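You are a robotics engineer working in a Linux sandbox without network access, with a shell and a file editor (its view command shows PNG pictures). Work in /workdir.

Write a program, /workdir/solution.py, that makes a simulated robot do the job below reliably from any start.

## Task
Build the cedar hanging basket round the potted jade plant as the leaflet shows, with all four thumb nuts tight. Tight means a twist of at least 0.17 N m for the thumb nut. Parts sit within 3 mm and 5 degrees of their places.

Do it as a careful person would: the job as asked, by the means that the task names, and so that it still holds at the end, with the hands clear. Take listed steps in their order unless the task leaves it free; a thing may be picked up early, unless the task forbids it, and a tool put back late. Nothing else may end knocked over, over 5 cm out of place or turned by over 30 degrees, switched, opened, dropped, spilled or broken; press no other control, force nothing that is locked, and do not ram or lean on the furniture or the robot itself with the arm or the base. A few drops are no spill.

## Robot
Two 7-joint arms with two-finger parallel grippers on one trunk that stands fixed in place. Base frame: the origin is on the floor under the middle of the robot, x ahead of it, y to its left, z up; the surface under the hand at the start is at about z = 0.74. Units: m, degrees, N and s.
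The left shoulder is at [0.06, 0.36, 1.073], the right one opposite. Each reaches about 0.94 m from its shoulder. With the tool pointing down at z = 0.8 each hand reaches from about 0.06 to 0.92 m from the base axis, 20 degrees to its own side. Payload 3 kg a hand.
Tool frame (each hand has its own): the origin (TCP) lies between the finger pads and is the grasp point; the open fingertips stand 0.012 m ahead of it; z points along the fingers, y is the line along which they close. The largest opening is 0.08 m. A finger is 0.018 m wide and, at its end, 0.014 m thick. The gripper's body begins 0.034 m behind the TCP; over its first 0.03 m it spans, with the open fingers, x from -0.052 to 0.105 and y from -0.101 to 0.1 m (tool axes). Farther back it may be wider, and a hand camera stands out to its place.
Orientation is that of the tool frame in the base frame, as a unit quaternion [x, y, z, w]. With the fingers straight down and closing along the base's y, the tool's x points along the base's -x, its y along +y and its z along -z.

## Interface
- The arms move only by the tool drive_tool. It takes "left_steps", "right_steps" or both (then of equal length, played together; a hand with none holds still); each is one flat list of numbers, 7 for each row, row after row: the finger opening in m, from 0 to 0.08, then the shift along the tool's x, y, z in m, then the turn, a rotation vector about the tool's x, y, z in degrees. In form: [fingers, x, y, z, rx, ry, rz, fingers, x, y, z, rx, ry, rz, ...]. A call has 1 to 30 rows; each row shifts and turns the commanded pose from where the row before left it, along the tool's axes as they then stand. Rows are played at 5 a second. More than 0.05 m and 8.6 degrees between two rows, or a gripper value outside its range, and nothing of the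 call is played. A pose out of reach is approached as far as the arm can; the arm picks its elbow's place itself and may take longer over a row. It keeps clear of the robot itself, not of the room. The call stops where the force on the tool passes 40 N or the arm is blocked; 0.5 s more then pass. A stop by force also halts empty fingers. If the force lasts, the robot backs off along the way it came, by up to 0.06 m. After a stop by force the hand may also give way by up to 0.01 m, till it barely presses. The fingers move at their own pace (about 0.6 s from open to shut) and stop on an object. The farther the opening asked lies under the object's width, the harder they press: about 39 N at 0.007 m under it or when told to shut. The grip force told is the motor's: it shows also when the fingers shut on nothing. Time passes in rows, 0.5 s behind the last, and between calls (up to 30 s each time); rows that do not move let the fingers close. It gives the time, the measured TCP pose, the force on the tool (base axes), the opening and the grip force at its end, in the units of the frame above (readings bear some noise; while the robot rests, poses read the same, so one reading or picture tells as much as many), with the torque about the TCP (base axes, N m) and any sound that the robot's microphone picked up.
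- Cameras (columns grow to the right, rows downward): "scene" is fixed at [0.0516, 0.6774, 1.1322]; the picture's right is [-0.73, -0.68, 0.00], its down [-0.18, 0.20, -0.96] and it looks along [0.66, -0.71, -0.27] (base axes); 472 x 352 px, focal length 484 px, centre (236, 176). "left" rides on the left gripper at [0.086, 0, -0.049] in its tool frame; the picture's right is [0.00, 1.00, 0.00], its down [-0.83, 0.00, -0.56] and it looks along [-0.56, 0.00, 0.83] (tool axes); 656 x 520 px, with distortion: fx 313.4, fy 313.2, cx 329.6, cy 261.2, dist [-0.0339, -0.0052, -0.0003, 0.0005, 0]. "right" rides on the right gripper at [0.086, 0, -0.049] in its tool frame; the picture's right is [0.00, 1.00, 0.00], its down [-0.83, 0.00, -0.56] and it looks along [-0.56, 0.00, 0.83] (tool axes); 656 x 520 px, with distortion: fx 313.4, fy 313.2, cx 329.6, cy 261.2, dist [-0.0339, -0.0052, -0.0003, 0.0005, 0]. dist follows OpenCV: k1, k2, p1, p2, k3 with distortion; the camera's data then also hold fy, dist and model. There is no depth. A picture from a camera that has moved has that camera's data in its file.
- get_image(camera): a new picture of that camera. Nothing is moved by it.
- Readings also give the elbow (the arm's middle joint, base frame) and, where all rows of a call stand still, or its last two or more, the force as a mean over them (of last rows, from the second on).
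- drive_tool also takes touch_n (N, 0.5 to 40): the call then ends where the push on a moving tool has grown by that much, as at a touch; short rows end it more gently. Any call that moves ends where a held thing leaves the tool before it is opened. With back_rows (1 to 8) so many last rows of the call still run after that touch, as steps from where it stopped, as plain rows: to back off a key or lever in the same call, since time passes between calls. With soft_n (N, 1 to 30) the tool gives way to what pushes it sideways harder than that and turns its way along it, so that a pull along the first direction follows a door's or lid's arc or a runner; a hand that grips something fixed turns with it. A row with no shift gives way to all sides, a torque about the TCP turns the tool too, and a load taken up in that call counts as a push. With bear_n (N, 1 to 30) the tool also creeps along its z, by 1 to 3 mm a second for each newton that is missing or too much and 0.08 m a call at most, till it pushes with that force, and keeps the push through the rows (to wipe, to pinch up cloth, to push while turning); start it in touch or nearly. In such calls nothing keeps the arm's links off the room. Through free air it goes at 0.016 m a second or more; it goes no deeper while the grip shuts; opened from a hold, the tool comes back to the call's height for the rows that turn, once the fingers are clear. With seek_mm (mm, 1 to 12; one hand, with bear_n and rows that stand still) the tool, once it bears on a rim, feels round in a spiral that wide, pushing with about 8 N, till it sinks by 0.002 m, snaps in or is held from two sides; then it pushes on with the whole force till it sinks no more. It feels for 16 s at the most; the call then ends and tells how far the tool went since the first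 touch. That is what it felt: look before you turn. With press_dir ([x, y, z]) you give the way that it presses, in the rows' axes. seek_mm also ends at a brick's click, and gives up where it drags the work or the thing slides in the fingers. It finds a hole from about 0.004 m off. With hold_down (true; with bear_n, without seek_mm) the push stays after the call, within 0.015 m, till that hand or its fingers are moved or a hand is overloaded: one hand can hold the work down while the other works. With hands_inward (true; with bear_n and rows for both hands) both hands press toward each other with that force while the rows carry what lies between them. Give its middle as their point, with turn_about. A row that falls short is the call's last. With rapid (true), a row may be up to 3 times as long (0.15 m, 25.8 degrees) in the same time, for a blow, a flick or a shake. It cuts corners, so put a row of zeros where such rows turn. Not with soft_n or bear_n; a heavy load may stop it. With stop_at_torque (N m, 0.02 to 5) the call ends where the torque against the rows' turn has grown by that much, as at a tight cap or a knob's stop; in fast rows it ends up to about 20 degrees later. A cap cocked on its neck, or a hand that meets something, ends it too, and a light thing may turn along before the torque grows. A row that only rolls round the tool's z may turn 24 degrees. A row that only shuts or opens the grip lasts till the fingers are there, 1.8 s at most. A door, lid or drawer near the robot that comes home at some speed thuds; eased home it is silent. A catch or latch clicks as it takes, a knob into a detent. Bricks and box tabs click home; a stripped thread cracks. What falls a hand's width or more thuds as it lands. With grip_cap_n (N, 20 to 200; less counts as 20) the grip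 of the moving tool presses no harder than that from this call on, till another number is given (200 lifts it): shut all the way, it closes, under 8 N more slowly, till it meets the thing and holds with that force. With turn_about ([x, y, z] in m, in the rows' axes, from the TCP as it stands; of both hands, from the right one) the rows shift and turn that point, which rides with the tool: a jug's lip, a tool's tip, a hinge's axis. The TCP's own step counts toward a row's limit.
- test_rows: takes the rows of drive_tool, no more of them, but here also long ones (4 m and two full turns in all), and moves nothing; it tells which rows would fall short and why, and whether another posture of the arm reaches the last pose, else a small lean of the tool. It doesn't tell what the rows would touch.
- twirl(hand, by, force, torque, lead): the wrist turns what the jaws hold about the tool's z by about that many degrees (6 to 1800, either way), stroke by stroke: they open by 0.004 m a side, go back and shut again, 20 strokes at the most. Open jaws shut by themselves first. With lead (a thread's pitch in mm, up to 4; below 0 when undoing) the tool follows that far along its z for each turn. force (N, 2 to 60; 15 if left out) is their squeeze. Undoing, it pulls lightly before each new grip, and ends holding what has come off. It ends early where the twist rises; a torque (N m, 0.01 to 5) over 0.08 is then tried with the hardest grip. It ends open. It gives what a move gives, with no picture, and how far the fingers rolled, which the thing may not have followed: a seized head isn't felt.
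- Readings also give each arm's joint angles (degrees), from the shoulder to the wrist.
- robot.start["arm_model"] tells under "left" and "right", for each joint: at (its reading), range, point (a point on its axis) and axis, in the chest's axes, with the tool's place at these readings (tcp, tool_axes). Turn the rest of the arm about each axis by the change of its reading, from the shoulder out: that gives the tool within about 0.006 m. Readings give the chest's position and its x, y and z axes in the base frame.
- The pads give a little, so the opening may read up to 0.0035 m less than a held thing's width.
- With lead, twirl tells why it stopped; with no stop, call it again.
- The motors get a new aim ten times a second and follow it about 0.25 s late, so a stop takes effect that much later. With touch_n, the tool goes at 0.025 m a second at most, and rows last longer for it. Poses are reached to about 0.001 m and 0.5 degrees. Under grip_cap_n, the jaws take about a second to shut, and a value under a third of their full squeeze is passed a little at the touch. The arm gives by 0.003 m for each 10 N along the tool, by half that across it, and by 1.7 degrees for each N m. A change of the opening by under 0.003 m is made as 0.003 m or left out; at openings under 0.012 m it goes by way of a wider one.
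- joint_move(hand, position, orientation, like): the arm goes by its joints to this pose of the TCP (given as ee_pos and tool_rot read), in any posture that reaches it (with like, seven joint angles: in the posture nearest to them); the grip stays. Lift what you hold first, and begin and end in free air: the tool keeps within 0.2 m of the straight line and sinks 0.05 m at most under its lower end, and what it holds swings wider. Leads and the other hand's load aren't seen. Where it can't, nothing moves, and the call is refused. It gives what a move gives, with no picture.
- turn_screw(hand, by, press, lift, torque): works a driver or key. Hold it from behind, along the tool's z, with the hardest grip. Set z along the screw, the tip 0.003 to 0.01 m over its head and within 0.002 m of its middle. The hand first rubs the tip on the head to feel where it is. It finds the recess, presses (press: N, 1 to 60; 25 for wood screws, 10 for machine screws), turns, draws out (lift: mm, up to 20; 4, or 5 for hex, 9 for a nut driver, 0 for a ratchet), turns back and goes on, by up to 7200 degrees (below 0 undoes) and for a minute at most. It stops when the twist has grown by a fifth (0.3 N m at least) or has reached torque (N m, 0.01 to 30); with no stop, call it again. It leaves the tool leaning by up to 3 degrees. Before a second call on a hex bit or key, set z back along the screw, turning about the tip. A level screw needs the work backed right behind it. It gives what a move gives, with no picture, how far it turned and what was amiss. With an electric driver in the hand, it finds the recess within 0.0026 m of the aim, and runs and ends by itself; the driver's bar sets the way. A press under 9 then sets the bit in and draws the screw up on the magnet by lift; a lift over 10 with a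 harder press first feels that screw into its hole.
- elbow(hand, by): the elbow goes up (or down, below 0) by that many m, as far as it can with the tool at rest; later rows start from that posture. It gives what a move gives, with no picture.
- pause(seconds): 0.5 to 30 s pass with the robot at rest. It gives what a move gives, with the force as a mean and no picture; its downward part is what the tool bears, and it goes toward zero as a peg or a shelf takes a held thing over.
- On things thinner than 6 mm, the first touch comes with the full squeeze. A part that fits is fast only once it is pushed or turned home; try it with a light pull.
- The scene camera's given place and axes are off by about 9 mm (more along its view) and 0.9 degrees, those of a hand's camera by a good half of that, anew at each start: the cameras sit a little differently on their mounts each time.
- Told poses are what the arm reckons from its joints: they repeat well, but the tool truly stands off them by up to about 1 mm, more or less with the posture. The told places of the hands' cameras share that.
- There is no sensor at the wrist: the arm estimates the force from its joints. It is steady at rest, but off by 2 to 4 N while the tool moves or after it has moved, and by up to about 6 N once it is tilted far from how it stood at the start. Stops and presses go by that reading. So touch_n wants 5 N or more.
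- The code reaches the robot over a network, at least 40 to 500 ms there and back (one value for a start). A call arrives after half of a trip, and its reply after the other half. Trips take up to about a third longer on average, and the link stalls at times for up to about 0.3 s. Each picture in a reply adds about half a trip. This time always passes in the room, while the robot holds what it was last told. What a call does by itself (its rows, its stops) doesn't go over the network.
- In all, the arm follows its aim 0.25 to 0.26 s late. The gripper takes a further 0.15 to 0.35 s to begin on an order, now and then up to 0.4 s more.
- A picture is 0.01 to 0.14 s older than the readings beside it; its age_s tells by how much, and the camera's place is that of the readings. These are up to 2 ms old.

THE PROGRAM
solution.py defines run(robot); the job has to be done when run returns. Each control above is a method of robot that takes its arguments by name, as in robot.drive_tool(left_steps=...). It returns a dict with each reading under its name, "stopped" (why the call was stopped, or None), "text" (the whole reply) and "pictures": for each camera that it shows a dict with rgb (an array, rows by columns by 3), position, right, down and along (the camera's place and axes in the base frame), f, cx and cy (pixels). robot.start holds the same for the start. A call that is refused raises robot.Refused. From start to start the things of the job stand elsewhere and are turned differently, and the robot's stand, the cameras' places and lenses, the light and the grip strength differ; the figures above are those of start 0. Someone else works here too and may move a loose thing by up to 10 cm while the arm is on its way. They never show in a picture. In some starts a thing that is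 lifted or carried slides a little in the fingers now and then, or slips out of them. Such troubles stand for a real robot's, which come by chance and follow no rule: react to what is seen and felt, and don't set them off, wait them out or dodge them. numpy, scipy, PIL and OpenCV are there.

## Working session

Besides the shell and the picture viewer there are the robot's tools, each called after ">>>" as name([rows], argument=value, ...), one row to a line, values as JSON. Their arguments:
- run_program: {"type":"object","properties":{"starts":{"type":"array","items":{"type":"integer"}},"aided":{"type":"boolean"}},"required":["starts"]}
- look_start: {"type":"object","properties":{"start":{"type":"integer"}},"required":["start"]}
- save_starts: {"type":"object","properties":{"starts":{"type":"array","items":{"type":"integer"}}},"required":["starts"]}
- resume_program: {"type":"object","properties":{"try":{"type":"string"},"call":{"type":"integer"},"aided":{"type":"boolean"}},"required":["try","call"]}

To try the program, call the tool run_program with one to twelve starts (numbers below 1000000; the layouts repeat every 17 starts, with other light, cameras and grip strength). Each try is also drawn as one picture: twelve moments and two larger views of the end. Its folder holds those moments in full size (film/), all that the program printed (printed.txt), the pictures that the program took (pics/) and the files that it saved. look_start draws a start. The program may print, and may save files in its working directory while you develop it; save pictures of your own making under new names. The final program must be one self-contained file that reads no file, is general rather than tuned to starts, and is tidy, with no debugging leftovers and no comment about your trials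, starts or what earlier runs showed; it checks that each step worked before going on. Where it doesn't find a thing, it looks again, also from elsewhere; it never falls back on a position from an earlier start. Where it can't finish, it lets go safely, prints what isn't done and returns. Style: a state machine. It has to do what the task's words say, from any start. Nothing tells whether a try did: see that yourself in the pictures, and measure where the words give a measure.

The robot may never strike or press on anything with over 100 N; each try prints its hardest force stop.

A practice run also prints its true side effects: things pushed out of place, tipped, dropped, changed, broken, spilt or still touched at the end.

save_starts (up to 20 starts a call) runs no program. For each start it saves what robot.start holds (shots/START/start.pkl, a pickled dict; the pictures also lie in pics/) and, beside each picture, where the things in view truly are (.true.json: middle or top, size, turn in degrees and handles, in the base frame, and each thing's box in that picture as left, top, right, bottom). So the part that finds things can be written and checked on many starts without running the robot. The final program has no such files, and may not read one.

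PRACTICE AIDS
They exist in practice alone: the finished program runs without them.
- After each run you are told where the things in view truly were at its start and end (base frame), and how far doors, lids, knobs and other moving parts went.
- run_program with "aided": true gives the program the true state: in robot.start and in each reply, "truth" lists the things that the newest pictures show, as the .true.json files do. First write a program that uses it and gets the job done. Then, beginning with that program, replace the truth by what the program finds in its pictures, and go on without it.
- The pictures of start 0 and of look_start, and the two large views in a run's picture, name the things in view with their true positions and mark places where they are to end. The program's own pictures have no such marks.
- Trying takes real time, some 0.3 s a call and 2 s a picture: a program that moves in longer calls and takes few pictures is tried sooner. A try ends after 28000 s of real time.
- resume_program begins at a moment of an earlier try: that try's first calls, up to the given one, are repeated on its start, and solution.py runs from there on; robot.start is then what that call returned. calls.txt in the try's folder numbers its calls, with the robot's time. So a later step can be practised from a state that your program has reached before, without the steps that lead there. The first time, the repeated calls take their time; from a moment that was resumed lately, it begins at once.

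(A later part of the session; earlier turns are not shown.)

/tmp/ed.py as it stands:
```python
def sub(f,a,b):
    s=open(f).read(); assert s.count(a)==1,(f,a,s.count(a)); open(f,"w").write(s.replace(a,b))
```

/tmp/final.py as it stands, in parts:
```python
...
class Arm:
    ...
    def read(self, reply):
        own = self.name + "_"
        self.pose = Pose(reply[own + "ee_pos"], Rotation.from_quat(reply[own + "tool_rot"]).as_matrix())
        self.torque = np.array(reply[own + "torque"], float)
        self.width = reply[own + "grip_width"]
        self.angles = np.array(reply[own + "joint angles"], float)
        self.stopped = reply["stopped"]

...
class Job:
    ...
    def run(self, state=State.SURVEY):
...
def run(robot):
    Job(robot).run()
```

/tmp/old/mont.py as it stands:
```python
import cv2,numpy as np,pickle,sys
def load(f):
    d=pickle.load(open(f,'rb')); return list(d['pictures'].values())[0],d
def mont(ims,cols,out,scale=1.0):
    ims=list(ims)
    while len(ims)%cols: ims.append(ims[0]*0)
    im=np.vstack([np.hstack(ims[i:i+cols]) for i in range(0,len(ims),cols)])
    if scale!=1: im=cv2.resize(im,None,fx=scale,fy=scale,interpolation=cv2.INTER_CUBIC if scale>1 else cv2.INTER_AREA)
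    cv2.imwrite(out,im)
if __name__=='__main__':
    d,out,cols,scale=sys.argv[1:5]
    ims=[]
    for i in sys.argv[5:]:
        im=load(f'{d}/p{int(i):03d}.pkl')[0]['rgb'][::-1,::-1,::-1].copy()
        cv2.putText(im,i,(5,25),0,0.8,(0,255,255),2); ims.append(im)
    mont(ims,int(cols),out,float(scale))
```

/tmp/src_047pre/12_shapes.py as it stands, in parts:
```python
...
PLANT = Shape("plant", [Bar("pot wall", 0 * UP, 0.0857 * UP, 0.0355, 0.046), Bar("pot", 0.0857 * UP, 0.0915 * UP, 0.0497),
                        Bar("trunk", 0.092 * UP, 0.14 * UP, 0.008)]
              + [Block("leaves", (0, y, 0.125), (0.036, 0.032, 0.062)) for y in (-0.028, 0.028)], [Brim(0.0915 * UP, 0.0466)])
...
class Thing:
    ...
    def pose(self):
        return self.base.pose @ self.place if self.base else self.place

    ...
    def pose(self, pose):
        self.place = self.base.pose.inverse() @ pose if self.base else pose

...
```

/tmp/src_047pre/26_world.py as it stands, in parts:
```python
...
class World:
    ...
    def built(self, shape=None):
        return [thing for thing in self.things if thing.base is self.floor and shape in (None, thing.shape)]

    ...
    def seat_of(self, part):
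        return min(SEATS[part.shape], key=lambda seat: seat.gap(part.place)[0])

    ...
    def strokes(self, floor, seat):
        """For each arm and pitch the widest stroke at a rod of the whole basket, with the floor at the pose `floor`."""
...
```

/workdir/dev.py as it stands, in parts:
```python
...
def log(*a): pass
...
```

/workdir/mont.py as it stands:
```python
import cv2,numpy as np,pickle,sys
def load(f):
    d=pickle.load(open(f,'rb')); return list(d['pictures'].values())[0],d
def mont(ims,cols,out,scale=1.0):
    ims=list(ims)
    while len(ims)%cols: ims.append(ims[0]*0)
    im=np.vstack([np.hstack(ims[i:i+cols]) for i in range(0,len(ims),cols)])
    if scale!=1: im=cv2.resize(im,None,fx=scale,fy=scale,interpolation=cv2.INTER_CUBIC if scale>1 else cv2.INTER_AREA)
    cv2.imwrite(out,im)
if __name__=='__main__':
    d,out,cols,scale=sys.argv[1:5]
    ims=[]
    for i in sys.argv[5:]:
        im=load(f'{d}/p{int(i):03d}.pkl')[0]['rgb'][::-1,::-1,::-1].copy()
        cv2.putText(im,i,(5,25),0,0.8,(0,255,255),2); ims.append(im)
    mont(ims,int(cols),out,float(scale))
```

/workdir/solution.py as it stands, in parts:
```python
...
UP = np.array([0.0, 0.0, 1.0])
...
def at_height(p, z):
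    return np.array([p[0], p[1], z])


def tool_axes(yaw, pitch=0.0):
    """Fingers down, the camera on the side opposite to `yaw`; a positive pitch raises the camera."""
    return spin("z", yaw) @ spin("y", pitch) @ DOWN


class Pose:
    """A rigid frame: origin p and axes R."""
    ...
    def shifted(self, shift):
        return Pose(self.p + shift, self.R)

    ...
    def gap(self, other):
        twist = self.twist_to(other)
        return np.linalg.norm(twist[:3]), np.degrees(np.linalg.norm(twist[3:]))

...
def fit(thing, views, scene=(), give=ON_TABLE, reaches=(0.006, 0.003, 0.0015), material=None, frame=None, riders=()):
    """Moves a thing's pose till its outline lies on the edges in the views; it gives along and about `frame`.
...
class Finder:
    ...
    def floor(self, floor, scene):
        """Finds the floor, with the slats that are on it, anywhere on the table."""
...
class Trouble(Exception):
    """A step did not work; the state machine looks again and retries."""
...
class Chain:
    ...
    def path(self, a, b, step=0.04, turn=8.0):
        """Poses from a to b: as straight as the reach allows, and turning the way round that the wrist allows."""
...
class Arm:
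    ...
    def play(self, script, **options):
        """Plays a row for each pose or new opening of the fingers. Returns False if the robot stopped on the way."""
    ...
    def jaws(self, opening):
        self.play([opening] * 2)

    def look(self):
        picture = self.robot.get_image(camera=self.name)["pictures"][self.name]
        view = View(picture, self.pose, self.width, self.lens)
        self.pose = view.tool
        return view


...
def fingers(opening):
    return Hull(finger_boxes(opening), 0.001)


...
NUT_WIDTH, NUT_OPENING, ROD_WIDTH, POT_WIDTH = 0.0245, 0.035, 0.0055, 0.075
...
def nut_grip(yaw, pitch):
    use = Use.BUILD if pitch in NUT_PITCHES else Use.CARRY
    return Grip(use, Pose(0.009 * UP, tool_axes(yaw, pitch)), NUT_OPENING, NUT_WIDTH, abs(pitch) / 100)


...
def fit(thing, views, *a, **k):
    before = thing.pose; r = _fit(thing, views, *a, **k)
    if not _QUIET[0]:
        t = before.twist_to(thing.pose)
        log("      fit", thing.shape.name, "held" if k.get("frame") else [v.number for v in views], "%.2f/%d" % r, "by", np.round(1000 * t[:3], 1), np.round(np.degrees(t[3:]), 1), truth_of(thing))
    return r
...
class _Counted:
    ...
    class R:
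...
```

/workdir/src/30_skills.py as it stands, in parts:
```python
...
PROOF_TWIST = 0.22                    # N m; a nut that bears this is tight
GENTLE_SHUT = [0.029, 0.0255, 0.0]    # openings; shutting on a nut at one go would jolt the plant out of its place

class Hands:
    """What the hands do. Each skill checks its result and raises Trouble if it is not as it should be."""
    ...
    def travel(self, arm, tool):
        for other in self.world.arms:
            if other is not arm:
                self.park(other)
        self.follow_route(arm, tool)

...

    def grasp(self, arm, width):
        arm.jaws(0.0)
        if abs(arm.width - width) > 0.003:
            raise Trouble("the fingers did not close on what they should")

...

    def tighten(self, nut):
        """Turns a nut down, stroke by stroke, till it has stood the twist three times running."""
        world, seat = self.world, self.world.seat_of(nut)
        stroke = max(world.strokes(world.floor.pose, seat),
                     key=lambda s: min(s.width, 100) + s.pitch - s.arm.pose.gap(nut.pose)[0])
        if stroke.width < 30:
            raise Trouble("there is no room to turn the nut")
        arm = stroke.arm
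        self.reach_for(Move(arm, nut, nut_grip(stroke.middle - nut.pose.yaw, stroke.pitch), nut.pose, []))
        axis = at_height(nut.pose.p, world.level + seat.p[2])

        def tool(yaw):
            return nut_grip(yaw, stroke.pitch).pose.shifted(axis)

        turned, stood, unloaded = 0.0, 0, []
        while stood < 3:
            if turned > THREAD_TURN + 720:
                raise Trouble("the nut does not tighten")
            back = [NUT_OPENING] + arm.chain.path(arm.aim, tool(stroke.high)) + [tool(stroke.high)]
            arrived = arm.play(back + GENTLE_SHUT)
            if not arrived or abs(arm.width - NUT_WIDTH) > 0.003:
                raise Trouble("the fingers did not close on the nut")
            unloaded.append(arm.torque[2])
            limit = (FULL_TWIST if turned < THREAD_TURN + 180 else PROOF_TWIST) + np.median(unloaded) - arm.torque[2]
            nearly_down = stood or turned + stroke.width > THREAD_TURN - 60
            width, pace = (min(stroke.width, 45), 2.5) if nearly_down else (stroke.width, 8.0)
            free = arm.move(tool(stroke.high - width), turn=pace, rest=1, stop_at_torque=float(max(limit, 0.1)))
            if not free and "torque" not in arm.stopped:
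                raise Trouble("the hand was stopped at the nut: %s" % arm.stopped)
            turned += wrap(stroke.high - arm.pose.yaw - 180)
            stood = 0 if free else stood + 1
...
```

```bash
cd /workdir; L=runs/048_start5012/log.txt; n=$(grep -n TIGHTEN $L | sed -n 2p | cut -d: -f1); sed -n "$n,+135p" $L | cut -c1-190
```

```text
 1127.9 TIGHTEN [ 0.6299 -0.0191  0.8488]
 1130.5     . 525 l [ 0.6305 -0.0195  0.9179] yaw -131.5 tilt 26.2 F [ 0.9 -1.7  1.2] Tz -0.08 w 0.0348 g0 q [  31   37   -4   88   31   65 -120] el -0.01   
 1130.5   look 144 left
 1130.5       fit nut [144] 0.96/82 by [0.2 0.3 0. ] [ 0.  0. -0.] 
 1130.5       fit nut [144] 0.96/82 by [0. 0. 0.] [ 0.  0. -0.] 
 1135.3     . 527 l [ 0.6301 -0.0183  0.8579] yaw -130.9 tilt 25.9 F [1.  0.6 1.1] Tz 0.04 w 0.0348 g0 q [  30   42   -3   88   32   60 -122] el -0.01   
 1135.3   look 145 left
 1135.3       fit nut [145] 0.88/58 by [ 0.2 -0.6 -0.2] [0. 0. 0.] 
 1135.3       fit nut [144, 145] 0.92/140 by [-0.2  0.2  0. ] [0. 0. 0.] 
 1139.2     . 529 l [ 0.6299 -0.0187  0.8513] yaw -86.4 tilt 26.2 F [-2.5 -0.7  0.2] Tz 0.22 w 0.0241 g35 q [ 37  36  -6 104  49  33 -94] el -0.01   
 1142.5     . 530 l [ 0.6299 -0.0184  0.8511] yaw -176.2 tilt 26.1 F [2.1 1.5 1.8] Tz -0.10 w 0.0241 g35 q [  29   54    1   66   14   82 -151] el 0.00   
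 1147.7     . 531 l [ 0.6298 -0.0185  0.8517] yaw -86.3 tilt 26.1 F [-0.5  0.1 -0.9] Tz -0.08 w 0.0241 g35 q [ 37  36  -6 104  48  33 -93] el -0.01   
 1151.2     . 532 l [ 0.63   -0.0188  0.8515] yaw -176.3 tilt 25.9 F [ 1.6 -1.4  0.4] Tz -0.32 w 0.0241 g35 q [  29   54    1   67   14   82 -151] el 0.00   
 1156.4     . 533 l [ 0.6298 -0.019   0.8515] yaw -86.1 tilt 26.1 F [1.4 0.2 0.1] Tz -0.17 w 0.0241 g35 q [ 36  36  -5 104  48  33 -93] el -0.01   
 1159.8     . 534 l [ 0.6297 -0.0184  0.8513] yaw -176.1 tilt 26.0 F [2.8 0.4 1.9] Tz -0.19 w 0.0241 g35 q [  30   54    0   66   14   82 -151] el -0.00   
 1164.8     . 535 l [ 0.6298 -0.0188  0.8516] yaw -86.2 tilt 26.2 F [-0.7  0.5  1.8] Tz 0.09 w 0.0241 g36 q [ 36  36  -4 104  47  33 -93] el -0.01   
 1168.1     . 536 l [ 0.63   -0.0185  0.8514] yaw -176.0 tilt 26.2 F [ 1.1 -0.1  0.4] Tz -0.27 w 0.0241 g35 q [  30   54    0   66   14   82 -151] el -0.00   
 1173.0     . 537 l [ 0.6298 -0.0189  0.8516] yaw -86.1 tilt 25.9 F [-0.9  0.   0. ] Tz 0.10 w 0.0241 g35 q [ 36  36  -4 104  47  32 -92] el -0.01   
 1176.3     . 538 l [ 0.6299 -0.0186  0.8514] yaw -176.0 tilt 25.9 F [-0.7  0.5  0. ] Tz -0.30 w 0.0241 g35 q [  29   54    0   67   14   82 -151] el 0.00   
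 1181.6     . 539 l [ 0.6299 -0.0188  0.8513] yaw -85.9 tilt 26.0 F [-0.2  2.1  2.1] Tz -0.11 w 0.0241 g35 q [ 36  36  -5 104  48  33 -92] el -0.01   
 1185.0     . 540 l [ 0.6299 -0.0179  0.8509] yaw -176.1 tilt 26.0 F [0.2 2.7 0.8] Tz -0.17 w 0.0241 g35 q [  29   54    2   67   13   82 -151] el 0.00   
 1190.2     . 541 l [ 0.6304 -0.0184  0.8512] yaw -86.5 tilt 26.1 F [-1.2 -0.3  1.4] Tz 0.15 w 0.0244 g35 q [ 36  36  -4 104  47  32 -93] el -0.01   
 1193.5     . 542 l [ 0.6298 -0.0182  0.851 ] yaw -176.1 tilt 26.0 F [ 1.2 -0.8  1.4] Tz -0.20 w 0.0244 g35 q [  28   54    2   67   12   82 -150] el 0.00   
 1198.5     . 543 l [ 0.6296 -0.0188  0.851 ] yaw -86.2 tilt 25.8 F [-1.9  0.7  0.3] Tz 0.07 w 0.0244 g35 q [ 36  36  -4 104  47  32 -92] el -0.01   
 1202.6     . 544 l [ 0.6297 -0.0184  0.8508] yaw -176.4 tilt 25.8 F [2.7 1.  1.1] Tz -0.23 w 0.0241 g35 q [  28   54    2   67   13   82 -151] el 0.00   
 1208.4     . 545 l [ 0.6302 -0.0189  0.852 ] yaw -86.0 tilt 26.1 F [-1.7  1.6  5.2] Tz 0.08 w 0.0241 g35 q [ 35  36  -4 104  47  32 -92] el -0.01   
 1211.8     . 546 l [ 0.6296 -0.0183  0.8519] yaw -176.1 tilt 26.1 F [0.4 0.7 5.3] Tz -0.22 w 0.0241 g35 q [  28   54    3   66   12   82 -150] el 0.01   
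 1217.4     . 547 l [ 0.6298 -0.0194  0.8517] yaw -86.3 tilt 26.2 F [-1.   1.2  0.8] Tz 0.12 w 0.0241 g34 q [ 33  36  -2 105  45  31 -92] el -0.00   
 1220.7     . 548 l [ 0.6298 -0.0184  0.8517] yaw -176.0 tilt 26.3 F [ 2.3 -1.9  0.8] Tz -0.25 w 0.0241 g35 q [  27   54    5   66   11   82 -150] el 0.01   
 1225.9     . 549 l [ 0.6303 -0.0192  0.8515] yaw -86.0 tilt 25.8 F [-0.4 -0.9  1.8] Tz 0.04 w 0.0241 g35 q [ 34  36  -2 104  45  32 -91] el -0.01   
 1229.2     . 550 l [ 0.6299 -0.0191  0.8513] yaw -176.0 tilt 25.9 F [2.3 1.  2.7] Tz -0.24 w 0.0241 g35 q [  27   54    4   67   11   82 -150] el 0.01   
 1234.2     . 551 l [ 0.63   -0.0193  0.8519] yaw -86.0 tilt 25.8 F [0.6 0.7 0.8] Tz 0.03 w 0.0241 g35 q [ 34  36  -2 104  45  32 -91] el -0.01   
 1237.6     . 552 l [ 0.6299 -0.0188  0.8517] yaw -176.0 tilt 25.9 F [-1.5  1.5  2.9] Tz -0.12 w 0.0241 g35 q [  27   54    4   67   11   82 -150] el 0.01   
 1242.4     . 553 l [ 0.6302 -0.0194  0.8513] yaw -86.0 tilt 26.1 F [-1.3  0.1  1.5] Tz 0.02 w 0.0241 g35 q [ 32  36   0 105  44  31 -90] el -0.00   
 1245.8     . 554 l [ 0.6298 -0.0181  0.8512] yaw -176.2 tilt 26.1 F [2.1 0.1 2.5] Tz -0.12 w 0.0241 g35 q [  27   54    4   66   11   82 -150] el 0.01   
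 1251.1     . 555 l [ 0.6305 -0.0187  0.8519] yaw -86.4 tilt 26.2 F [-0.4  2.9  0.2] Tz -0.02 w 0.0241 g35 q [ 32  36   0 105  44  31 -91] el -0.00   
 1254.4     . 556 l [ 0.63   -0.0188  0.8517] yaw -176.2 tilt 26.3 F [ 1.6  0.5 -0.1] Tz -0.19 w 0.0241 g35 q [  26   54    6   66   10   82 -149] el 0.01   
 1259.7     . 557 l [ 0.6302 -0.0192  0.8514] yaw -86.3 tilt 25.7 F [-2.2 -0.3 -0.5] Tz 0.13 w 0.0241 g35 q [ 32  36  -1 104  44  32 -90] el -0.00   
 1263.1     . 558 l [ 0.6297 -0.0183  0.851 ] yaw -176.0 tilt 26.0 F [0.8 3.4 2.1] Tz -0.02 w 0.0241 g35 q [  26   54    6   67   10   82 -149] el 0.01   
 1268.1     . 559 l [ 0.6301 -0.0189  0.8512] yaw -85.9 tilt 26.1 F [0.1 0.2 1.3] Tz -0.04 w 0.0241 g35 q [ 32  36  -1 104  44  31 -91] el -0.00   
 1271.4     . 560 l [ 0.6304 -0.0186  0.851 ] yaw -176.1 tilt 26.1 F [3.2 0.2 1.4] Tz -0.05 w 0.0241 g34 q [  26   54    5   66   10   82 -149] el 0.01   
 1276.5     . 561 l [ 0.6301 -0.0189  0.852 ] yaw -86.3 tilt 26.2 F [-0.3  0.6  1.7] Tz -0.05 w 0.0241 g36 q [ 31  36   1 105  43  31 -90] el 0.00   
 1279.9     . 562 l [ 0.6301 -0.018   0.8515] yaw -175.9 tilt 26.3 F [0.7 2.8 0.7] Tz -0.15 w 0.0241 g35 q [  25   54    7   66    9   82 -148] el 0.01   
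 1284.8     . 563 l [ 0.6301 -0.0188  0.8511] yaw -86.2 tilt 26.1 F [-0.8  0.8 -0.8] Tz -0.08 w 0.0241 g34 q [ 31  36   1 104  43  31 -90] el 0.00   
 1288.2     . 564 l [ 0.6299 -0.0179  0.8509] yaw -176.1 tilt 26.0 F [1.1 2.2 1.5] Tz -0.16 w 0.0241 g34 q [  25   54    7   67    9   82 -149] el 0.01   
 1293.6     . 565 l [ 0.6302 -0.0184  0.8511] yaw -86.1 tilt 26.0 F [-0.8  0.5  1.3] Tz 0.20 w 0.0241 g35 q [ 31  36   0 105  43  31 -90] el 0.00   
 1297.0     . 566 l [ 0.6301 -0.0188  0.851 ] yaw -176.2 tilt 26.0 F [0.  2.7 0.5] Tz -0.11 w 0.0241 g36 q [  25   54    7   66    9   82 -149] el 0.01   
 1302.5     . 567 l [ 0.6301 -0.0193  0.8518] yaw -86.0 tilt 25.8 F [-1.5 -0.7  0.9] Tz 0.06 w 0.0241 g36 q [ 31  36   1 105  42  31 -90] el 0.00   
 1305.9     . 568 l [ 0.6298 -0.0181  0.8517] yaw -176.1 tilt 26.0 F [3.5 2.8 3.6] Tz 0.00 w 0.0241 g35 q [  25   54    7   67    9   81 -149] el 0.01   
 1311.3     . 569 l [ 0.6302 -0.0186  0.852 ] yaw -86.2 tilt 26.0 F [-0.5  2.4  4.3] Tz 0.13 w 0.0241 g35 q [ 31  36   1 105  43  31 -90] el 0.00   
 1314.7     . 570 l [ 0.6299 -0.0184  0.8518] yaw -176.0 tilt 26.0 F [1.3 3.  2.7] Tz -0.16 w 0.0241 g35 q [  25   54    7   66    9   82 -149] el 0.01   
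 1320.0     . 571 l [ 0.6306 -0.0192  0.8513] yaw -86.1 tilt 26.1 F [0.1 0.3 1.7] Tz 0.01 w 0.0241 g35 q [ 30  36   2 105  42  31 -89] el 0.00   
 1323.4     . 572 l [ 0.6299 -0.0181  0.851 ] yaw -176.1 tilt 26.2 F [0.1 0.8 2.4] Tz -0.41 w 0.0238 g35 q [  24   54    8   66    8   82 -148] el 0.02   
 1328.3     . 573 l [ 0.63   -0.0184  0.8511] yaw -86.1 tilt 26.1 F [-2.2  2.9  1.9] Tz 0.07 w 0.0238 g34 q [ 29  36   3 105  41  30 -89] el 0.01   
 1331.8     . 574 l [ 0.6298 -0.0184  0.8509] yaw -176.2 tilt 26.1 F [1.6 0.  2. ] Tz -0.29 w 0.0238 g35 q [  25   54    7   67    9   82 -149] el 0.01   
 1336.9     . 575 l [ 0.63   -0.0191  0.8512] yaw -86.1 tilt 26.2 F [-2.   1.9  0.2] Tz 0.08 w 0.0238 g35 q [ 29  36   3 105  42  30 -89] el 0.01   
 1341.7     . 576 l [ 0.6305 -0.0192  0.851 ] yaw -131.3 tilt 26.1 F [1.3 0.4 0.7] Tz -0.11 w 0.0238 g35 q [  24   43    5   88   26   58 -119] el 0.01   
 1345.5     . 577 l [ 0.6301 -0.0188  0.8519] yaw -86.1 tilt 26.1 F [-1.7  1.3  4.5] Tz 0.12 w 0.0241 g35 q [ 29  36   3 105  41  30 -89] el 0.01   
 1350.0     . 578 l [ 0.6299 -0.0188  0.8518] yaw -131.1 tilt 26.2 F [-0.4 -0.2  4.2] Tz -0.04 w 0.0241 g35 q [  23   43    6   88   26   58 -119] el 0.01   
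 1354.2     . 579 l [ 0.6299 -0.0188  0.8515] yaw -86.1 tilt 25.9 F [ 0.6 -0.7  0.7] Tz -0.05 w 0.0238 g35 q [ 28  36   4 105  40  30 -88] el 0.01   
 1358.7     . 580 l [ 0.6303 -0.0192  0.8515] yaw -110.2 tilt 25.9 F [-0.9  0.4  2.7] Tz -0.27 w 0.0238 g35 q [  25   39    5   97   33   45 -105] el 0.01 STOP stopped in row 11 (left hand):
 1362.1     . 581 l [ 0.6303 -0.0186  0.852 ] yaw -86.1 tilt 26.1 F [-1.1 -0.7 -0.7] Tz 0.05 w 0.0241 g35 q [ 28  36   4 105  40  30 -89] el 0.01   
 1365.2     . 582 l [ 0.6307 -0.0188  0.8523] yaw -108.3 tilt 25.8 F [-0.7 -2.1 -0.8] Tz -0.10 w 0.0238 g35 q [  24   39    6   98   32   43 -103] el 0.01 STOP stopped in row 11 (left hand):
 1368.6     . 583 l [ 0.6303 -0.0186  0.852 ] yaw -85.6 tilt 26.1 F [-3.7  1.4  1.4] Tz -0.04 w 0.0238 g35 q [ 27  36   5 105  40  30 -88] el 0.01   
 1373.6     . 584 l [ 0.6308 -0.0184  0.8521] yaw -130.3 tilt 26.1 F [-0.8  0.1  3.3] Tz 0.22 w 0.0241 g35 q [  22   43    8   89   24   57 -118] el 0.02   
 1377.7     . 585 l [ 0.6295 -0.0194  0.8516] yaw -85.7 tilt 26.1 F [-2.9 -0.2  1.4] Tz -0.07 w 0.0238 g35 q [ 27  36   6 105  39  30 -88] el 0.01   
 1383.4     . 586 l [ 0.6302 -0.0188  0.8515] yaw -130.6 tilt 26.0 F [ 4.  -2.   1.5] Tz 0.03 w 0.0241 g35 q [  21   43    8   89   24   57 -117] el 0.02   
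 1387.7     . 587 l [ 0.6294 -0.0189  0.8517] yaw -86.1 tilt 26.2 F [-1.   0.5  0.8] Tz 0.11 w 0.0238 g35 q [ 27  36   5 105  40  30 -88] el 0.01   
 1389.3     . 588 l [ 0.6298 -0.0187  0.8518] yaw -92.0 tilt 26.1 F [ 0.7 -0.5  1.7] Tz -0.22 w 0.0238 g36 q [ 26  36   6 104  38  33 -92] el 0.01 STOP stopped in row 4 (left hand): the torq
 1392.2     . 589 l [ 0.6299 -0.0194  0.8519] yaw -85.8 tilt 26.2 F [-4.4  1.5 -0.1] Tz 0.07 w 0.0238 g35 q [ 27  36   5 105  39  30 -88] el 0.01   
 1398.0     . 590 l [ 0.6305 -0.0192  0.8522] yaw -130.2 tilt 26.1 F [3.9 0.1 0.5] Tz 0.17 w 0.0238 g35 q [  20   43   10   89   23   57 -116] el 0.02   
 1402.2     . 591 l [ 0.6296 -0.0194  0.8519] yaw -85.6 tilt 26.4 F [-4.1  1.   3.4] Tz -0.14 w 0.0238 g35 q [ 26  36   6 105  39  29 -88] el 0.02   
 1404.3     . 592 l [ 0.6303 -0.0197  0.8518] yaw -96.0 tilt 26.0 F [0.3 0.6 1.4] Tz 0.20 w 0.0238 g35 q [ 24  37   7 102  35  36 -94] el 0.02 STOP stopped in row 5 (left hand): the torque g
 1407.0     . 593 l [ 0.6296 -0.019   0.8521] yaw -86.0 tilt 26.2 F [ 0.2 -1.3  0.6] Tz 0.01 w 0.0238 g34 q [ 26  36   6 105  38  29 -87] el 0.02   
 1408.6     . 594 l [ 0.6303 -0.0196  0.8521] yaw -93.3 tilt 26.0 F [-1.1 -0.1  1.6] Tz -0.04 w 0.0238 g35 q [ 24  37   7 103  36  34 -92] el 0.02 STOP stopped in row 5 (left hand): the torq
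 1411.4     . 595 l [ 0.6298 -0.0191  0.8518] yaw -85.6 tilt 26.1 F [ 0.5 -0.6  0. ] Tz 0.21 w 0.0238 g35 q [ 26  36   7 105  38  29 -87] el 0.02   
 1413.1     . 596 l [ 0.6301 -0.0194  0.8518] yaw -93.5 tilt 26.1 F [-2.5  1.4  1.7] Tz 0.02 w 0.0238 g35 q [ 24  37   8 103  35  33 -92] el 0.02 STOP stopped in row 5 (left hand): the torqu
 1415.3     . 597 l [ 0.6299 -0.019   0.871 ] yaw -93.4 tilt 26.0 F [0.5 1.5 1. ] Tz 0.02 w 0.0345 g0 q [ 24  34   8 104  34  35 -91] el 0.02   
 1417.0     . 598 l [ 0.63   -0.0192  0.9115] yaw -93.4 tilt 26.1 F [0.1 0.4 0.6] Tz 0.09 w 0.0345 g0 q [ 24  30   7 104  33  38 -88] el 0.01   
 1417.0   look 146 left
 1417.0       fit floor [146] 0.74/182 by [-8.3  7.3  0.1] [ 0.   0.  -6.2] 
 1417.0       fit floor [146] 0.52/83 by [-0.2 -0.4 -0.1] [ 0.   0.  -0.1] 
 1417.0       fit nut [146] 1.00/82 by [ 0.1 -0.  -0.1] [-1.5  0.3  0. ] 
 1417.0       fit nut [146] 1.00/82 by [-0.  -0.1 -0. ] [-0.6  0.1  0. ] 
 1417.0 STATE nuts call 599
 1417.0 START_NUT left BUILD nut [0.4497 0.1199 0.7478] yaw 0 -> [ 0.471  -0.0005  0.8428] yaw 47 open 0.035
 1421.0     . 600 l [0.4491 0.1203 0.8177] yaw -100.0 tilt 14.0 F [-0.6 -1.   0.4] Tz -0.01 w 0.0345 g0 q [  21   15   11  146   36   18 -103] el 0.02   
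 1421.0   look 147 left
 1421.0       fit nut [147] 1.00/81 by [ 0.1 -0.2  0. ] [ 0.  0. -0.] 
 1421.0       fit nut [147] 1.00/81 by [0.1 0.4 0.4] [ 0.  0. -0.] 
 1421.0       fit nut [147] 1.00/81 by [0.  0.1 0.1] [ 0.  0. -0.] 
 1425.8     . 602 l [0.4499 0.1198 0.7569] yaw -100.0 tilt 14.0 F [-0.9  1.   0. ] Tz 0.16 w 0.0345 g0 q [  20   26   14  142   44   10 -111] el 0.04   
 1425.8   look 148 left
 1425.8       fit nut [148] 0.99/72 by [-0.1  0.1  0. ] [ 0.  0. -0.] 
 1425.8       fit nut [147, 148] 0.99/153 by [ 0. -0. -0.] [ 0.  0. -0.] 
 1427.5     . 604 l [0.4499 0.1198 0.7567] yaw -100.0 tilt 14.0 F [-1.1  0.9  0. ] Tz 0.17 w 0.0241 g36 q [  20   26   14  142   44   10 -111] el 0.04   
 1429.8     . 605 l [0.4501 0.1192 0.7767] yaw -100.0 tilt 14.0 F [-1.4  1.2  1.3] Tz -0.10 w 0.0241 g35 q [  21   23   12  143   42   13 -109] el 0.03   
 1429.8   look 149 left
 1429.8       fit nut held 1.00/37 by [-0.1 -0.   0.1] [-0.2 -0.   0. ] 
 1429.8       fit nut held 1.00/37 by [-0.   0.3  8.2] [-0.3  0.   0. ] 
 1429.8       fit nut held 0.00/55 by [0. 0. 0.] [0. 0. 0.] 
 1429.8 LINE_UP 
 1431.6     . 607 l [0.4501 0.1188 0.7765] yaw -100.0 tilt 14.0 F [-1.8 -1.1 -2. ] Tz -0.02 w 0.0241 g35 q [  32   22    2  142   51   16 -115] el 0.00   
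 1434.4     . 608 l [0.4804 0.0707 0.8616] yaw -60.8 tilt 13.8 F [-2.4  1.9 -0.6] Tz -0.05 w 0.0241 g35 q [ 51  13 -14 142  34  15 -55] el -0.02   
 1435.8     . 609 l [0.4805 0.0708 0.8616] yaw -60.8 tilt 13.8 F [-2.   0.3  0.7] Tz 0.16 w 0.0241 g35 q [ 40  13  -3 142  28  14 -50] el -0.01   
 1437.3     . 610 l [0.4863 0.0608 0.878 ] yaw -52.8 tilt 13.8 F [-0.3  1.7 -1.2] Tz -0.11 w 0.0241 g35 q [ 44  12  -8 141  22  15 -36] el -0.01   
 1437.3   look 150 left
 1437.3       fit nut held 0.78/37 by [ 0.  -0.1 -0. ] [-0.1 -0.1  0. ] 
 1437.3       fit nut held 0.81/37 by [-0.2  0.2  8. ] [-0.2 -0.1  0.1] 
 1437.3       fit nut held 0.09/67 by [-0.3  0.4 -2.5] [ 1.2  0.9 -0.1] 
 1437.3       fit floor [150] 0.66/201 by [0.3 0.  0.2] [0.  0.  0.1] 
 1437.3       fit floor [150] 0.90/50 by [-0.1 -1.1 -0.4] [ 0.   0.  -0.2] 
 1440.5     . 612 l [ 0.4723 -0.0012  0.8672] yaw -52.8 tilt 13.8 F [-2.2 -0.3  0.6] Tz -0.04 w 0.0241 g35 q [ 50  16  -7 136  18  14 -26] el -0.01   
 1440.5   look 151 left
 1440.5       fit nut held 0.86/37 by [-0.1  0.2  0. ] [-0.1 -0.1  0. ] 
 1440.5       fit nut held 0.86/37 by [-0.2  0.4  8.1] [-0.2 -0.2  0. ] 
 1440.5       fit nut held 0.00/62 by [-1.  -0.3 -3.1] [ 0.7  1.2 -0.1] 
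 1440.5       fit floor [151] 0.68/204 by [0.2 2.  0.4] [0.  0.  0.3] 
 1440.5       fit floor [150, 151] 0.89/98 by [-0.5 -0.   0. ] [ 0.   0.  -0.2] 
 1443.0     . 614 l [0.4707 0.     0.8675] yaw -52.3 tilt 13.8 F [-0.3  2.3  0.7] Tz 0.03 w 0.0241 g35 q [ 50  16  -7 137  18  14 -26] el -0.01   
 1443.0   look 152 left
 1443.0       fit nut held 0.89/37 by [-0.   0.1  0. ] [0.3 0.2 0. ] 
 1443.0       fit nut held 0.89/37 by [-0.3  0.4  8.1] [0.2 0.1 0. ] 
 1443.0       fit nut held 0.10/63 by [-0.2  0.1 -2.5] [ 0.5  0.5 -0. ] 
 1443.0       fit floor [152] 0.67/200 by [ 0.1 -0.1  0.1] [0.  0.  0.2] 
 1443.0       fit floor [150, 152] 0.88/96 by [-0.1 -0.9 -0.3] [ 0.   0.  -0.3] 
 1445.6     . 616 l [ 0.4715 -0.0012  0.8675] yaw -52.3 tilt 13.8 F [-0.6 -2.3  0.5] Tz -0.01 w 0.0241 g34 q [ 50  16  -7 137  18  14 -26] el -0.01   
 1445.6   look 153 left
 1445.6       fit nut held 0.86/37 by [ 0. -0.  0.] [-0.1 -0.2  0. ] 
 1445.6       fit nut held 0.84/37 by [-0.2  0.3  8.1] [-0.2 -0.3 -0. ] 
 1445.6       fit nut held 0.08/63 by [-0.2  0.3 -3.2] [1.  0.7 0. ] 
 1445.6       fit floor [153] 0.65/204 by [0.5 0.8 0.1] [0.  0.  0.3] 
 1445.6       fit floor [150, 153] 0.89/98 by [-0.4 -0.2 -0. ] [ 0.   0.  -0.2] 
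 1448.2     . 618 l [ 0.4718 -0.0002  0.8672] yaw -52.3 tilt 13.8 F [-0.4 -0.8 -1.9] Tz 0.13 w 0.0241 g35 q [ 50  16  -7 137  18  14 -26] el -0.01   
 1448.2   look 154 left
 1448.2       fit nut held 0.89/37 by [-0.   0.1  0. ] [0.2 0.1 0. ] 
```

```bash
cd /workdir; grep -A6 TIGHTEN runs/048_start5012/log.txt | grep look | awk '{print $3}' | tr '\n' ' '; python3 - <<'E'
import re
L=open('/workdir/runs/048_start5012/log.txt').read().split('\n')
T=[k for k,l in enumerate(L) if 'TIGHTEN' in l]
ns=[]
for k in T:
    e=next(j for j in range(k,len(L)) if 'STATE' in L[j])
    ns.append([int(l.split()[2]) for l in L[k:e] if re.search(r' look \d+',l)])
print(ns)
import subprocess
subprocess.run(['python3','dev.py','048_start5012','2','0.8']+[str(n[1]) for n in ns],cwd='/workdir')
E
cat t_d6.py | head -40
```

```text
133 134 144 145 157 158 167 168 [[133, 134, 135, 136], [144, 145, 146], [157, 158, 159], [167, 168, 169]]
from dev import *
from scipy.ndimage import map_coordinates
from scipy.optimize import least_squares
def grey(f):
    x=pickle.load(open(f,'rb')); im=np.log(cv2.imdecode(x['picture']['rgb'],1).astype(np.float32).mean(2)+10)
    return cv2.GaussianBlur(im,(0,0),1.2)-cv2.GaussianBlur(im,(0,0),5)
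def samp(v,im,P):
    u=v.project(P); return map_coordinates(im,[u[:,1],u[:,0]],order=1,mode='nearest')
def track(v0,i0,v,im,P,c,x0):
    a=samp(v0,i0,P)
    def f(x):
        R=spin('z',x[2]); return samp(v0,im,(P-c)@R.T+c+np.r_[x[:2]/1000,0])-a
    return least_squares(f,x0,loss='soft_l1',f_scale=0.03,diff_step=None,x_scale=1,jac='3-point').x
for d in sorted(glob.glob("runs/%s*"%sys.argv[1])):
    L=open(d+"/log.txt").read().split("\n"); print(d); mode=None; seqs=[]
    for l in L:
        w=l.split()
        if len(w)<2: continue
        if w[1]=="TIGHTEN": seqs.append([l[16:32],None,[]])
        if w[1]=="STROKE": mode=seqs[-1][1]=w[2]
        if w[1]=="look" and mode: mode=None; seqs[-1][2].append(d+"/v%03d.pkl"%int(w[2]))
    for tag,mode,fs in seqs:
        v0=load_view(fs[0]); i0=grey(fs[0]); fl=next(t for t in v0.world if t.shape is FLOOR); c=fl.pose.p
        g=np.mgrid[-.1:.1:.001,-.1:.1:.001].reshape(2,-1).T
        soil=fl.pose(np.c_[g,np.full(len(g),0.012+0.088)][np.hypot(*g.T)<0.046])
        m=(np.abs(np.abs(g[:,0])-0.08)<0.012); top=fl.pose(np.c_[g,np.full(len(g),STACK_TOP)][m]); m=(np.abs(np.abs(g[:,1])-0.08)<0.012)&(np.abs(g[:,0])<0.06); top=np.vstack([top,fl.pose(np.c_[g,np.full(len(g),STACK_TOP-0.02)][m])])
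        def ok(P):
            u=v0.project(P); return P[(u>8).all(1)&(u[:,0]<648)&(u[:,1]<440)&(np.linalg.norm(P-v0.tool.p,axis=1)>0.04)]
        soil,top=ok(soil),ok(top); a=b=np.zeros(3); out=[]
        for f in fs[1:]:
            im=grey(f); b=track(v0,i0,None,im,top,c,b+1e-3); a=track(v0,i0,None,im,soil,c,a+1e-3); out.append(a[:2]-b[:2])
        print("  ",tag,mode,len(soil),len(top)); print("      x"," ".join("%4.1f"%o[0] for o in out)); print("      y"," ".join("%4.1f"%o[1] for o in out))
```

View /workdir/v/m.png

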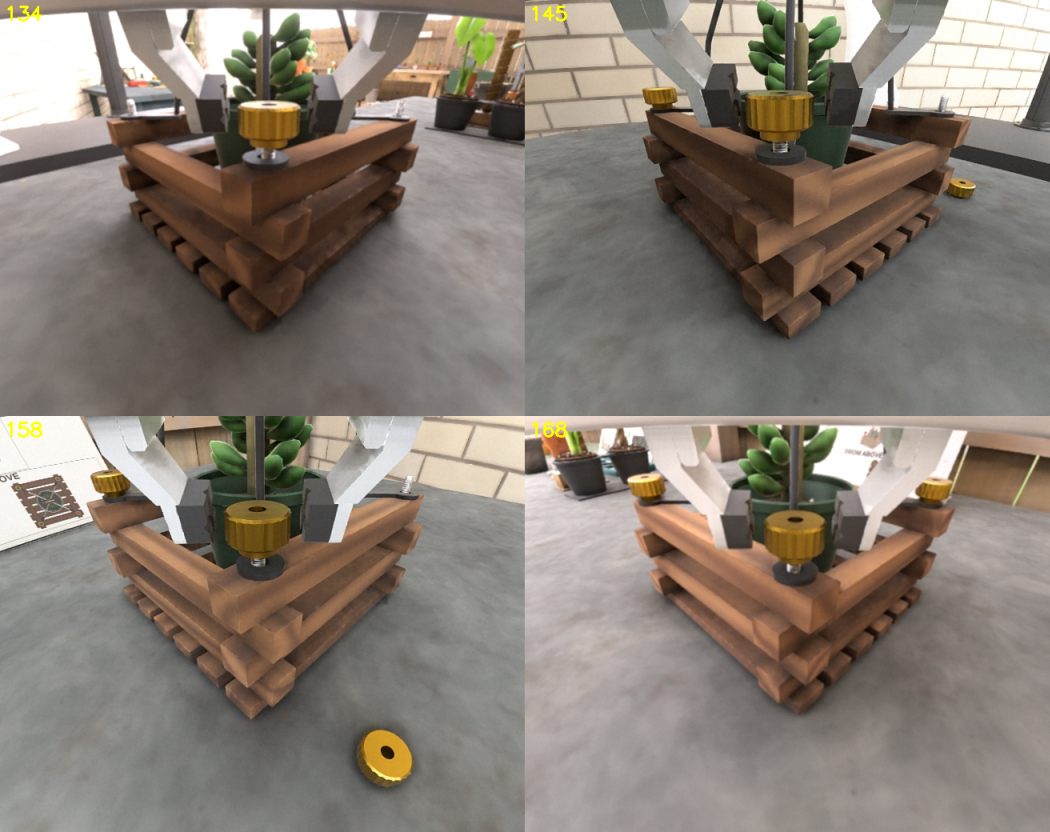

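```bash
cd /workdir; cat src/x_e7.py; grep -n "Stroke" src/*.py; sed -n 95,137p src/24_grips.py
```

```text
def EXPERIMENT(job, state):
    arm = next(a for a in job.arms if a.name == "right")
    def tell(what):
        r = arm.robot.get_image(camera="right"); arm.look()
        print(what, "w", arm.width, [(t["name"][-6:], np.round(t["centre"], 3), t["tilt"]) for t in r["truth"] if t["name"] in ("potted jade plant", "basket hanger")])
    # the hanger by its knob, camera under
    plant = flat_pose(0.579, -0.317, 0.7403, 80)
    tool = plant @ Pose(np.array([0.048, 0, 0.086]), tool_axes(0, 0)) 
    tool = Pose(tool.p, tool_axes(80 - 90, 40))
    arm.opening = 0.02
    arm.go(tool.raised(0.12))
    ok = arm.move(tool, step=0.005, rest=3, touch_n=7)
    print("down", ok, arm.pose.p.round(4), tool.p.round(4))
    tell("at rim")
    arm.jaws(0.0)
    tell("shut")
    arm.go(arm.aim.raised(0.1))
    tell("lifted")
    arm.go(Pose(arm.aim.p + (-0.05, -0.05, 0), tool_axes(-10, -40)))
    tell("swung")
    arm.go(arm.aim.raised(0.03)); arm.go(arm.aim.raised(-0.03))
    tell("shaken")
    arm.go(Pose(arm.aim.p + (0.05, 0.05, 0), tool_axes(-10, 40)))
    tell("back")
    arm.move(tool, step=0.005, rest=3, touch_n=7)
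    arm.jaws(0.02)
    arm.go(arm.aim.raised(0.12))
    tell("let go")
    arm.opening = 0.05
    tool = Pose(np.array([0.709, -0.502, 0.7403 + 0.193]), tool_axes(180 - 20, -55))
    arm.go(Pose(np.array([0.55, -0.45, 1.1]), tool_axes(-70, 0)))
    tool = Pose(tool.p, tool_axes(-20, 55))
    arm.go(tool.shifted(-0.08 * tool.R[:, 2]))
    ok = arm.move(tool, step=0.005, rest=3, touch_n=7)
    arm.jaws(0.0)
    tell("knob")
    arm.go(arm.aim.raised(0.1))
    tell("lifted")
    arm.go(Pose(arm.aim.p + (-0.15, 0, 0), tool_axes(-20, -45)))
    tell("swung")
    arm.go(arm.aim.raised(0.03)); arm.go(arm.aim.raised(-0.03))
    tell("shaken")
    arm.go(Pose(arm.aim.p + (0.15, 0, 0), tool_axes(-20, 55)))
    tell("back")
src/26_world.py:9:class Stroke(namedtuple("Stroke", "arm pitch low high")):
src/26_world.py:408:            best, low = Stroke(arm, pitch, 0, 0), None
src/26_world.py:414:                    best = Stroke(arm, pitch, low, yaw) if yaw - low > best.width else best
    grip = Grip(Use.CARRY, Pose(before.T @ point, before.T @ start), opening, width, 0.0)
    return Swing(before, grip, end @ start.T @ before, pitches[0] != pitches[1])


def slat_swings():
    """A slat on its side is stood on end, taken by its other two faces and laid down."""
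    for (start, end), yaw in product(((45, -45), (-15, 75), (30, -60)), (0, 180)):
        point = 0.085 * heading(yaw) + 0.0068 * UP
        on_side, flat = (make_swing(axes, point, yaw + 180 * (start < 0), (start, end), 0.036, SLAT_SIDE)
                         for axes in (spin("x", 90), np.eye(3)))
        yield on_side
        yield Swing(flat.after, flat.grip._replace(opening=0.045), flat.before, True)


def nut_swings():
    """A nut on its side is swung till it falls upright; one upside down, till it falls on its side."""
    swings = []
    for tilt, turn in [(tilt, 0) for tilt in NUT_TILTS] + [(180, turn) for turn in range(0, 180, 30)]:
        pose = lying(NUT, spin("y", tilt) @ spin("z", turn), np.zeros(3), 0.0)
        point = pose(0.007 * UP * (1 if tilt < 180 else -1))
        point = at_height(point, max(point[2], 0.0168)) - pose.p
        for yaw, pitches in product((0, 180), product((45, 20, 0, -30), repeat=2)):
            swing = make_swing(pose.R, point, yaw, pitches, NUT_OPENING, NUT_WIDTH)
            rest = Pose(point, swing.after).tilt
            if rest < (26 if tilt < 180 else 110) or pitches[0] == pitches[1]:
                swings.append((not swing.helps, rest if swing.helps else abs(pitches[0]), swing))
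    return [swing for *_, swing in sorted(swings, key=lambda entry: entry[:2])]


def plant_swings():
    """A plant on its side is taken by the foot of its pot, and swung till it falls upright."""
    point = spin("y", POT_TILT) @ (-0.008, 0, 0.012)
    return [make_swing(spin("y", POT_TILT) @ spin("z", turn), point, 180, (88 - POT_TILT, 60), OPEN, POT_WIDTH)
            for turn in range(0, 360, 10)]


def backed(tool, by):
    """A leaning tool, drawn back on the level."""
    return tool.shifted(-by * unit(at_height(tool.R[:, 2], 0)))


BACKING = 0.07                        # so far the hand backs away from a pot that it has swung
SWINGS = {SLAT: list(slat_swings()), NUT: nut_swings(), PLANT: plant_swings()}
```

```bash
cd /workdir; cp -r src /tmp/src_048; python3 - <<'E'
import sys; sys.path.insert(0,'/tmp')
from ed import sub
f='src/30_skills.py'
sub(f,'''        axis = at_height(nut.pose.p, world.level + seat.p[2])

        def tool(yaw):
            return nut_grip(yaw, stroke.pitch).pose.shifted(axis)
''','''        axis, stray = at_height(nut.pose.p, world.level + seat.p[2]), np.zeros(3)

        def tool(yaw):
            return nut_grip(yaw, stroke.pitch).pose.shifted(axis + stray * (yaw - stroke.low) / stroke.width)
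''')
sub(f,'''            back = [NUT_OPENING] + arm.chain.path(arm.aim, tool(stroke.high)) + [tool(stroke.high)]
            arrived = arm.play(back + GENTLE_SHUT)
            if not arrived or abs(arm.width - NUT_WIDTH) > 0.003:
                raise Trouble("the fingers did not close on the nut")
''','''            if not arm.play([NUT_OPENING] + arm.chain.path(arm.aim, tool(stroke.high)) + [tool(stroke.high)]):
                raise Trouble("the hand was stopped at the nut: %s" % arm.stopped)
            if len(unloaded) % 2:                             # fingers that shut off the middle shove the basket
                stray = np.clip(stray + 0.7 * self.off_middle(arm, nut), -0.003, 0.003)
            self.grasp(arm, NUT_WIDTH, GENTLE_SHUT)
''')
sub(f,'''    def grasp(self, arm, width):
        arm.jaws(0.0)
        if abs(arm.width - width) > 0.003:
''','''    def grasp(self, arm, width, openings=(0.0, 0.0)):
        if not arm.play(openings) or abs(arm.width - width) > 0.003:
''')
sub(f,'''GENTLE_SHUT = [0.029, 0.0255, 0.0] ''','''GENTLE_SHUT = (0.029, 0.0255, 0.0) ''')
sub(f,'''    def tighten(self, nut):
''','''    def off_middle(self, arm, nut):
        """The shift by which a nut stands aside between the open fingers."""
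        view, across = arm.look(), arm.pose.R[:, 1]
        share = fit(nut, [view], self.world.standing, (0.002, 0.002, 0.002, 0, 0, 0), (0.003, 0.0015))[0]
        return (nut.pose.p - arm.pose.p) @ across * across * (share > 0.5)

    def tighten(self, nut):
''')
E
cat > src/x_e8.py <<'E'
_tight8, _off8 = Hands.tighten, Hands.off_middle
def _shot8(self, arm, tag, tool=None):
    plant = self.world.built(PLANT)[0]
    if tool is None:
        ways = [tool_axes(arm.pose.yaw + 180 + turn, 20) for turn in sorted(range(-180, 180, 20), key=abs)]
        tools = [Pose(plant.pose.p + 0.45 * UP - axes @ arm.lens.mount.p, axes) for axes in ways]
        tool = next(filter(arm.chain.reaches, tools), None)
        if tool is None: return None
    self.travel(arm, tool); log("SHOT", tag); arm.look()
    return tool
def _tighten8(self, nut):
    world, seat = self.world, self.world.seat_of(nut)
    stroke = max(world.strokes(world.floor.pose, seat), key=lambda s: min(s.width, 100) + s.pitch - s.arm.pose.gap(nut.pose)[0])
    tool = _shot8(self, stroke.arm, "before")
    _tight8(self, nut)
    if tool is not None: _shot8(self, stroke.arm, "after", tool)
def _offl(self, arm, nut):
    r = _off8(self, arm, nut); log("OFF %.2f" % (1000 * r @ arm.pose.R[:, 1])); return r
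Hands.tighten, Hands.off_middle = _tighten8, _offl
E
grep -n "def route" -A32 src/26_world.py; grep -n "def pose" -B3 -A10 src/12_shapes.py | sed -n 1,50p; grep -rn SHOT src/x_*.py runs/036*/solution.py | head
```

```text
105:    def route(self, arm, goal):
106-        """Corners of a way up, across and down to a tool pose, as low as it is clear; if need be by a detour."""
107-        room = self.room(arm.load)
108-        corners = arm.load and self.low_route(arm, goal, room)
109-        detours = [[Pose([x, y * arm.side, 1.1], end.R)] for x, y in ((0.56, 0.2), (0.66, 0.05)) for end in (goal, arm.pose)]
110-        first, last = map(arm.chain.straightened, (arm.pose, goal))
111-        for detour, margin in product([[]] + detours, (0.012, 0.003, -0.001)):
112-            corners = corners or self.lowest(arm, [arm.pose, *first, *detour, *last, goal], room, margin)
113-        if not corners:
114-            raise Trouble("no clear way for the %s hand" % arm.name)
115-        return corners + [goal]
116-
117-    def low_route(self, arm, goal, room):
118-        """Corners of a way that keeps a load near the table, round the basket rather than over it; or None."""
119-        load = arm.load
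120-
121-        def height(tool):
122-            return (load.shape.cloud @ (tool.R @ load.place.R)[2]).min() + tool(load.place.p)[2] - self.level
123-
124-        def toil(a, b):
125-            return 0.002 + np.hypot(*(b.p - a.p)[:2]) * (0.025 + (height(a) + height(b)) / 2) + 0.03 * abs(b.p[2] - a.p[2])
126-
127-        low = goal.raised(load.shape.lift - height(goal))
128-        stops = [low.shifted(at_height(self.floor.pose(0.21 * np.array([x, y, 0])) - goal(load.place.p), 0))
129-                 for x, y in product((-1, 0, 1), repeat=2) if x or y]
130-        stops = [stop for stop in stops if stop(load.place.p)[0] > NEAREST + 0.02] + [low]
131-        stops = [arm.pose] + list(filter(arm.chain.reaches, stops)) + [goal]
132-        costs, legs = np.array([[toil(a, b) for b in stops] for a in stops]), {}
133-        while len(legs) < 30:
134-            way, before = [len(stops) - 1], dijkstra(costs, indices=0, return_predecessors=True)[1]
135-            while way[0] > 0:
136-                way.insert(0, before[way[0]])
137-            if way[0] < 0:
229-        self.pose = pose
230-
231-    @property
232:    def pose(self):
233-        return self.base.pose @ self.place if self.base else self.place
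234-
235-    @pose.setter
236:    def pose(self, pose):
237-        self.place = self.base.pose.inverse() @ pose if self.base else pose
238-
239-    def rest_on(self, base):
240-        pose, self.base = self.pose, base
241-        self.pose = pose
242-
243-    def slats(self, scene):
244-        """The slats that ride on it."""
245-        return [other for other in scene if other.base is self and other.shape is SLAT]
246-
src/x_e6.py:14:    def shot(tag): log("SHOT", tag); right.look()
src/x_e8.py:9:    self.travel(arm, tool); log("SHOT", tag); arm.look()
runs/036_start1017/solution.py:2612:    def shot(tag): log("SHOT", tag); right.look()
```

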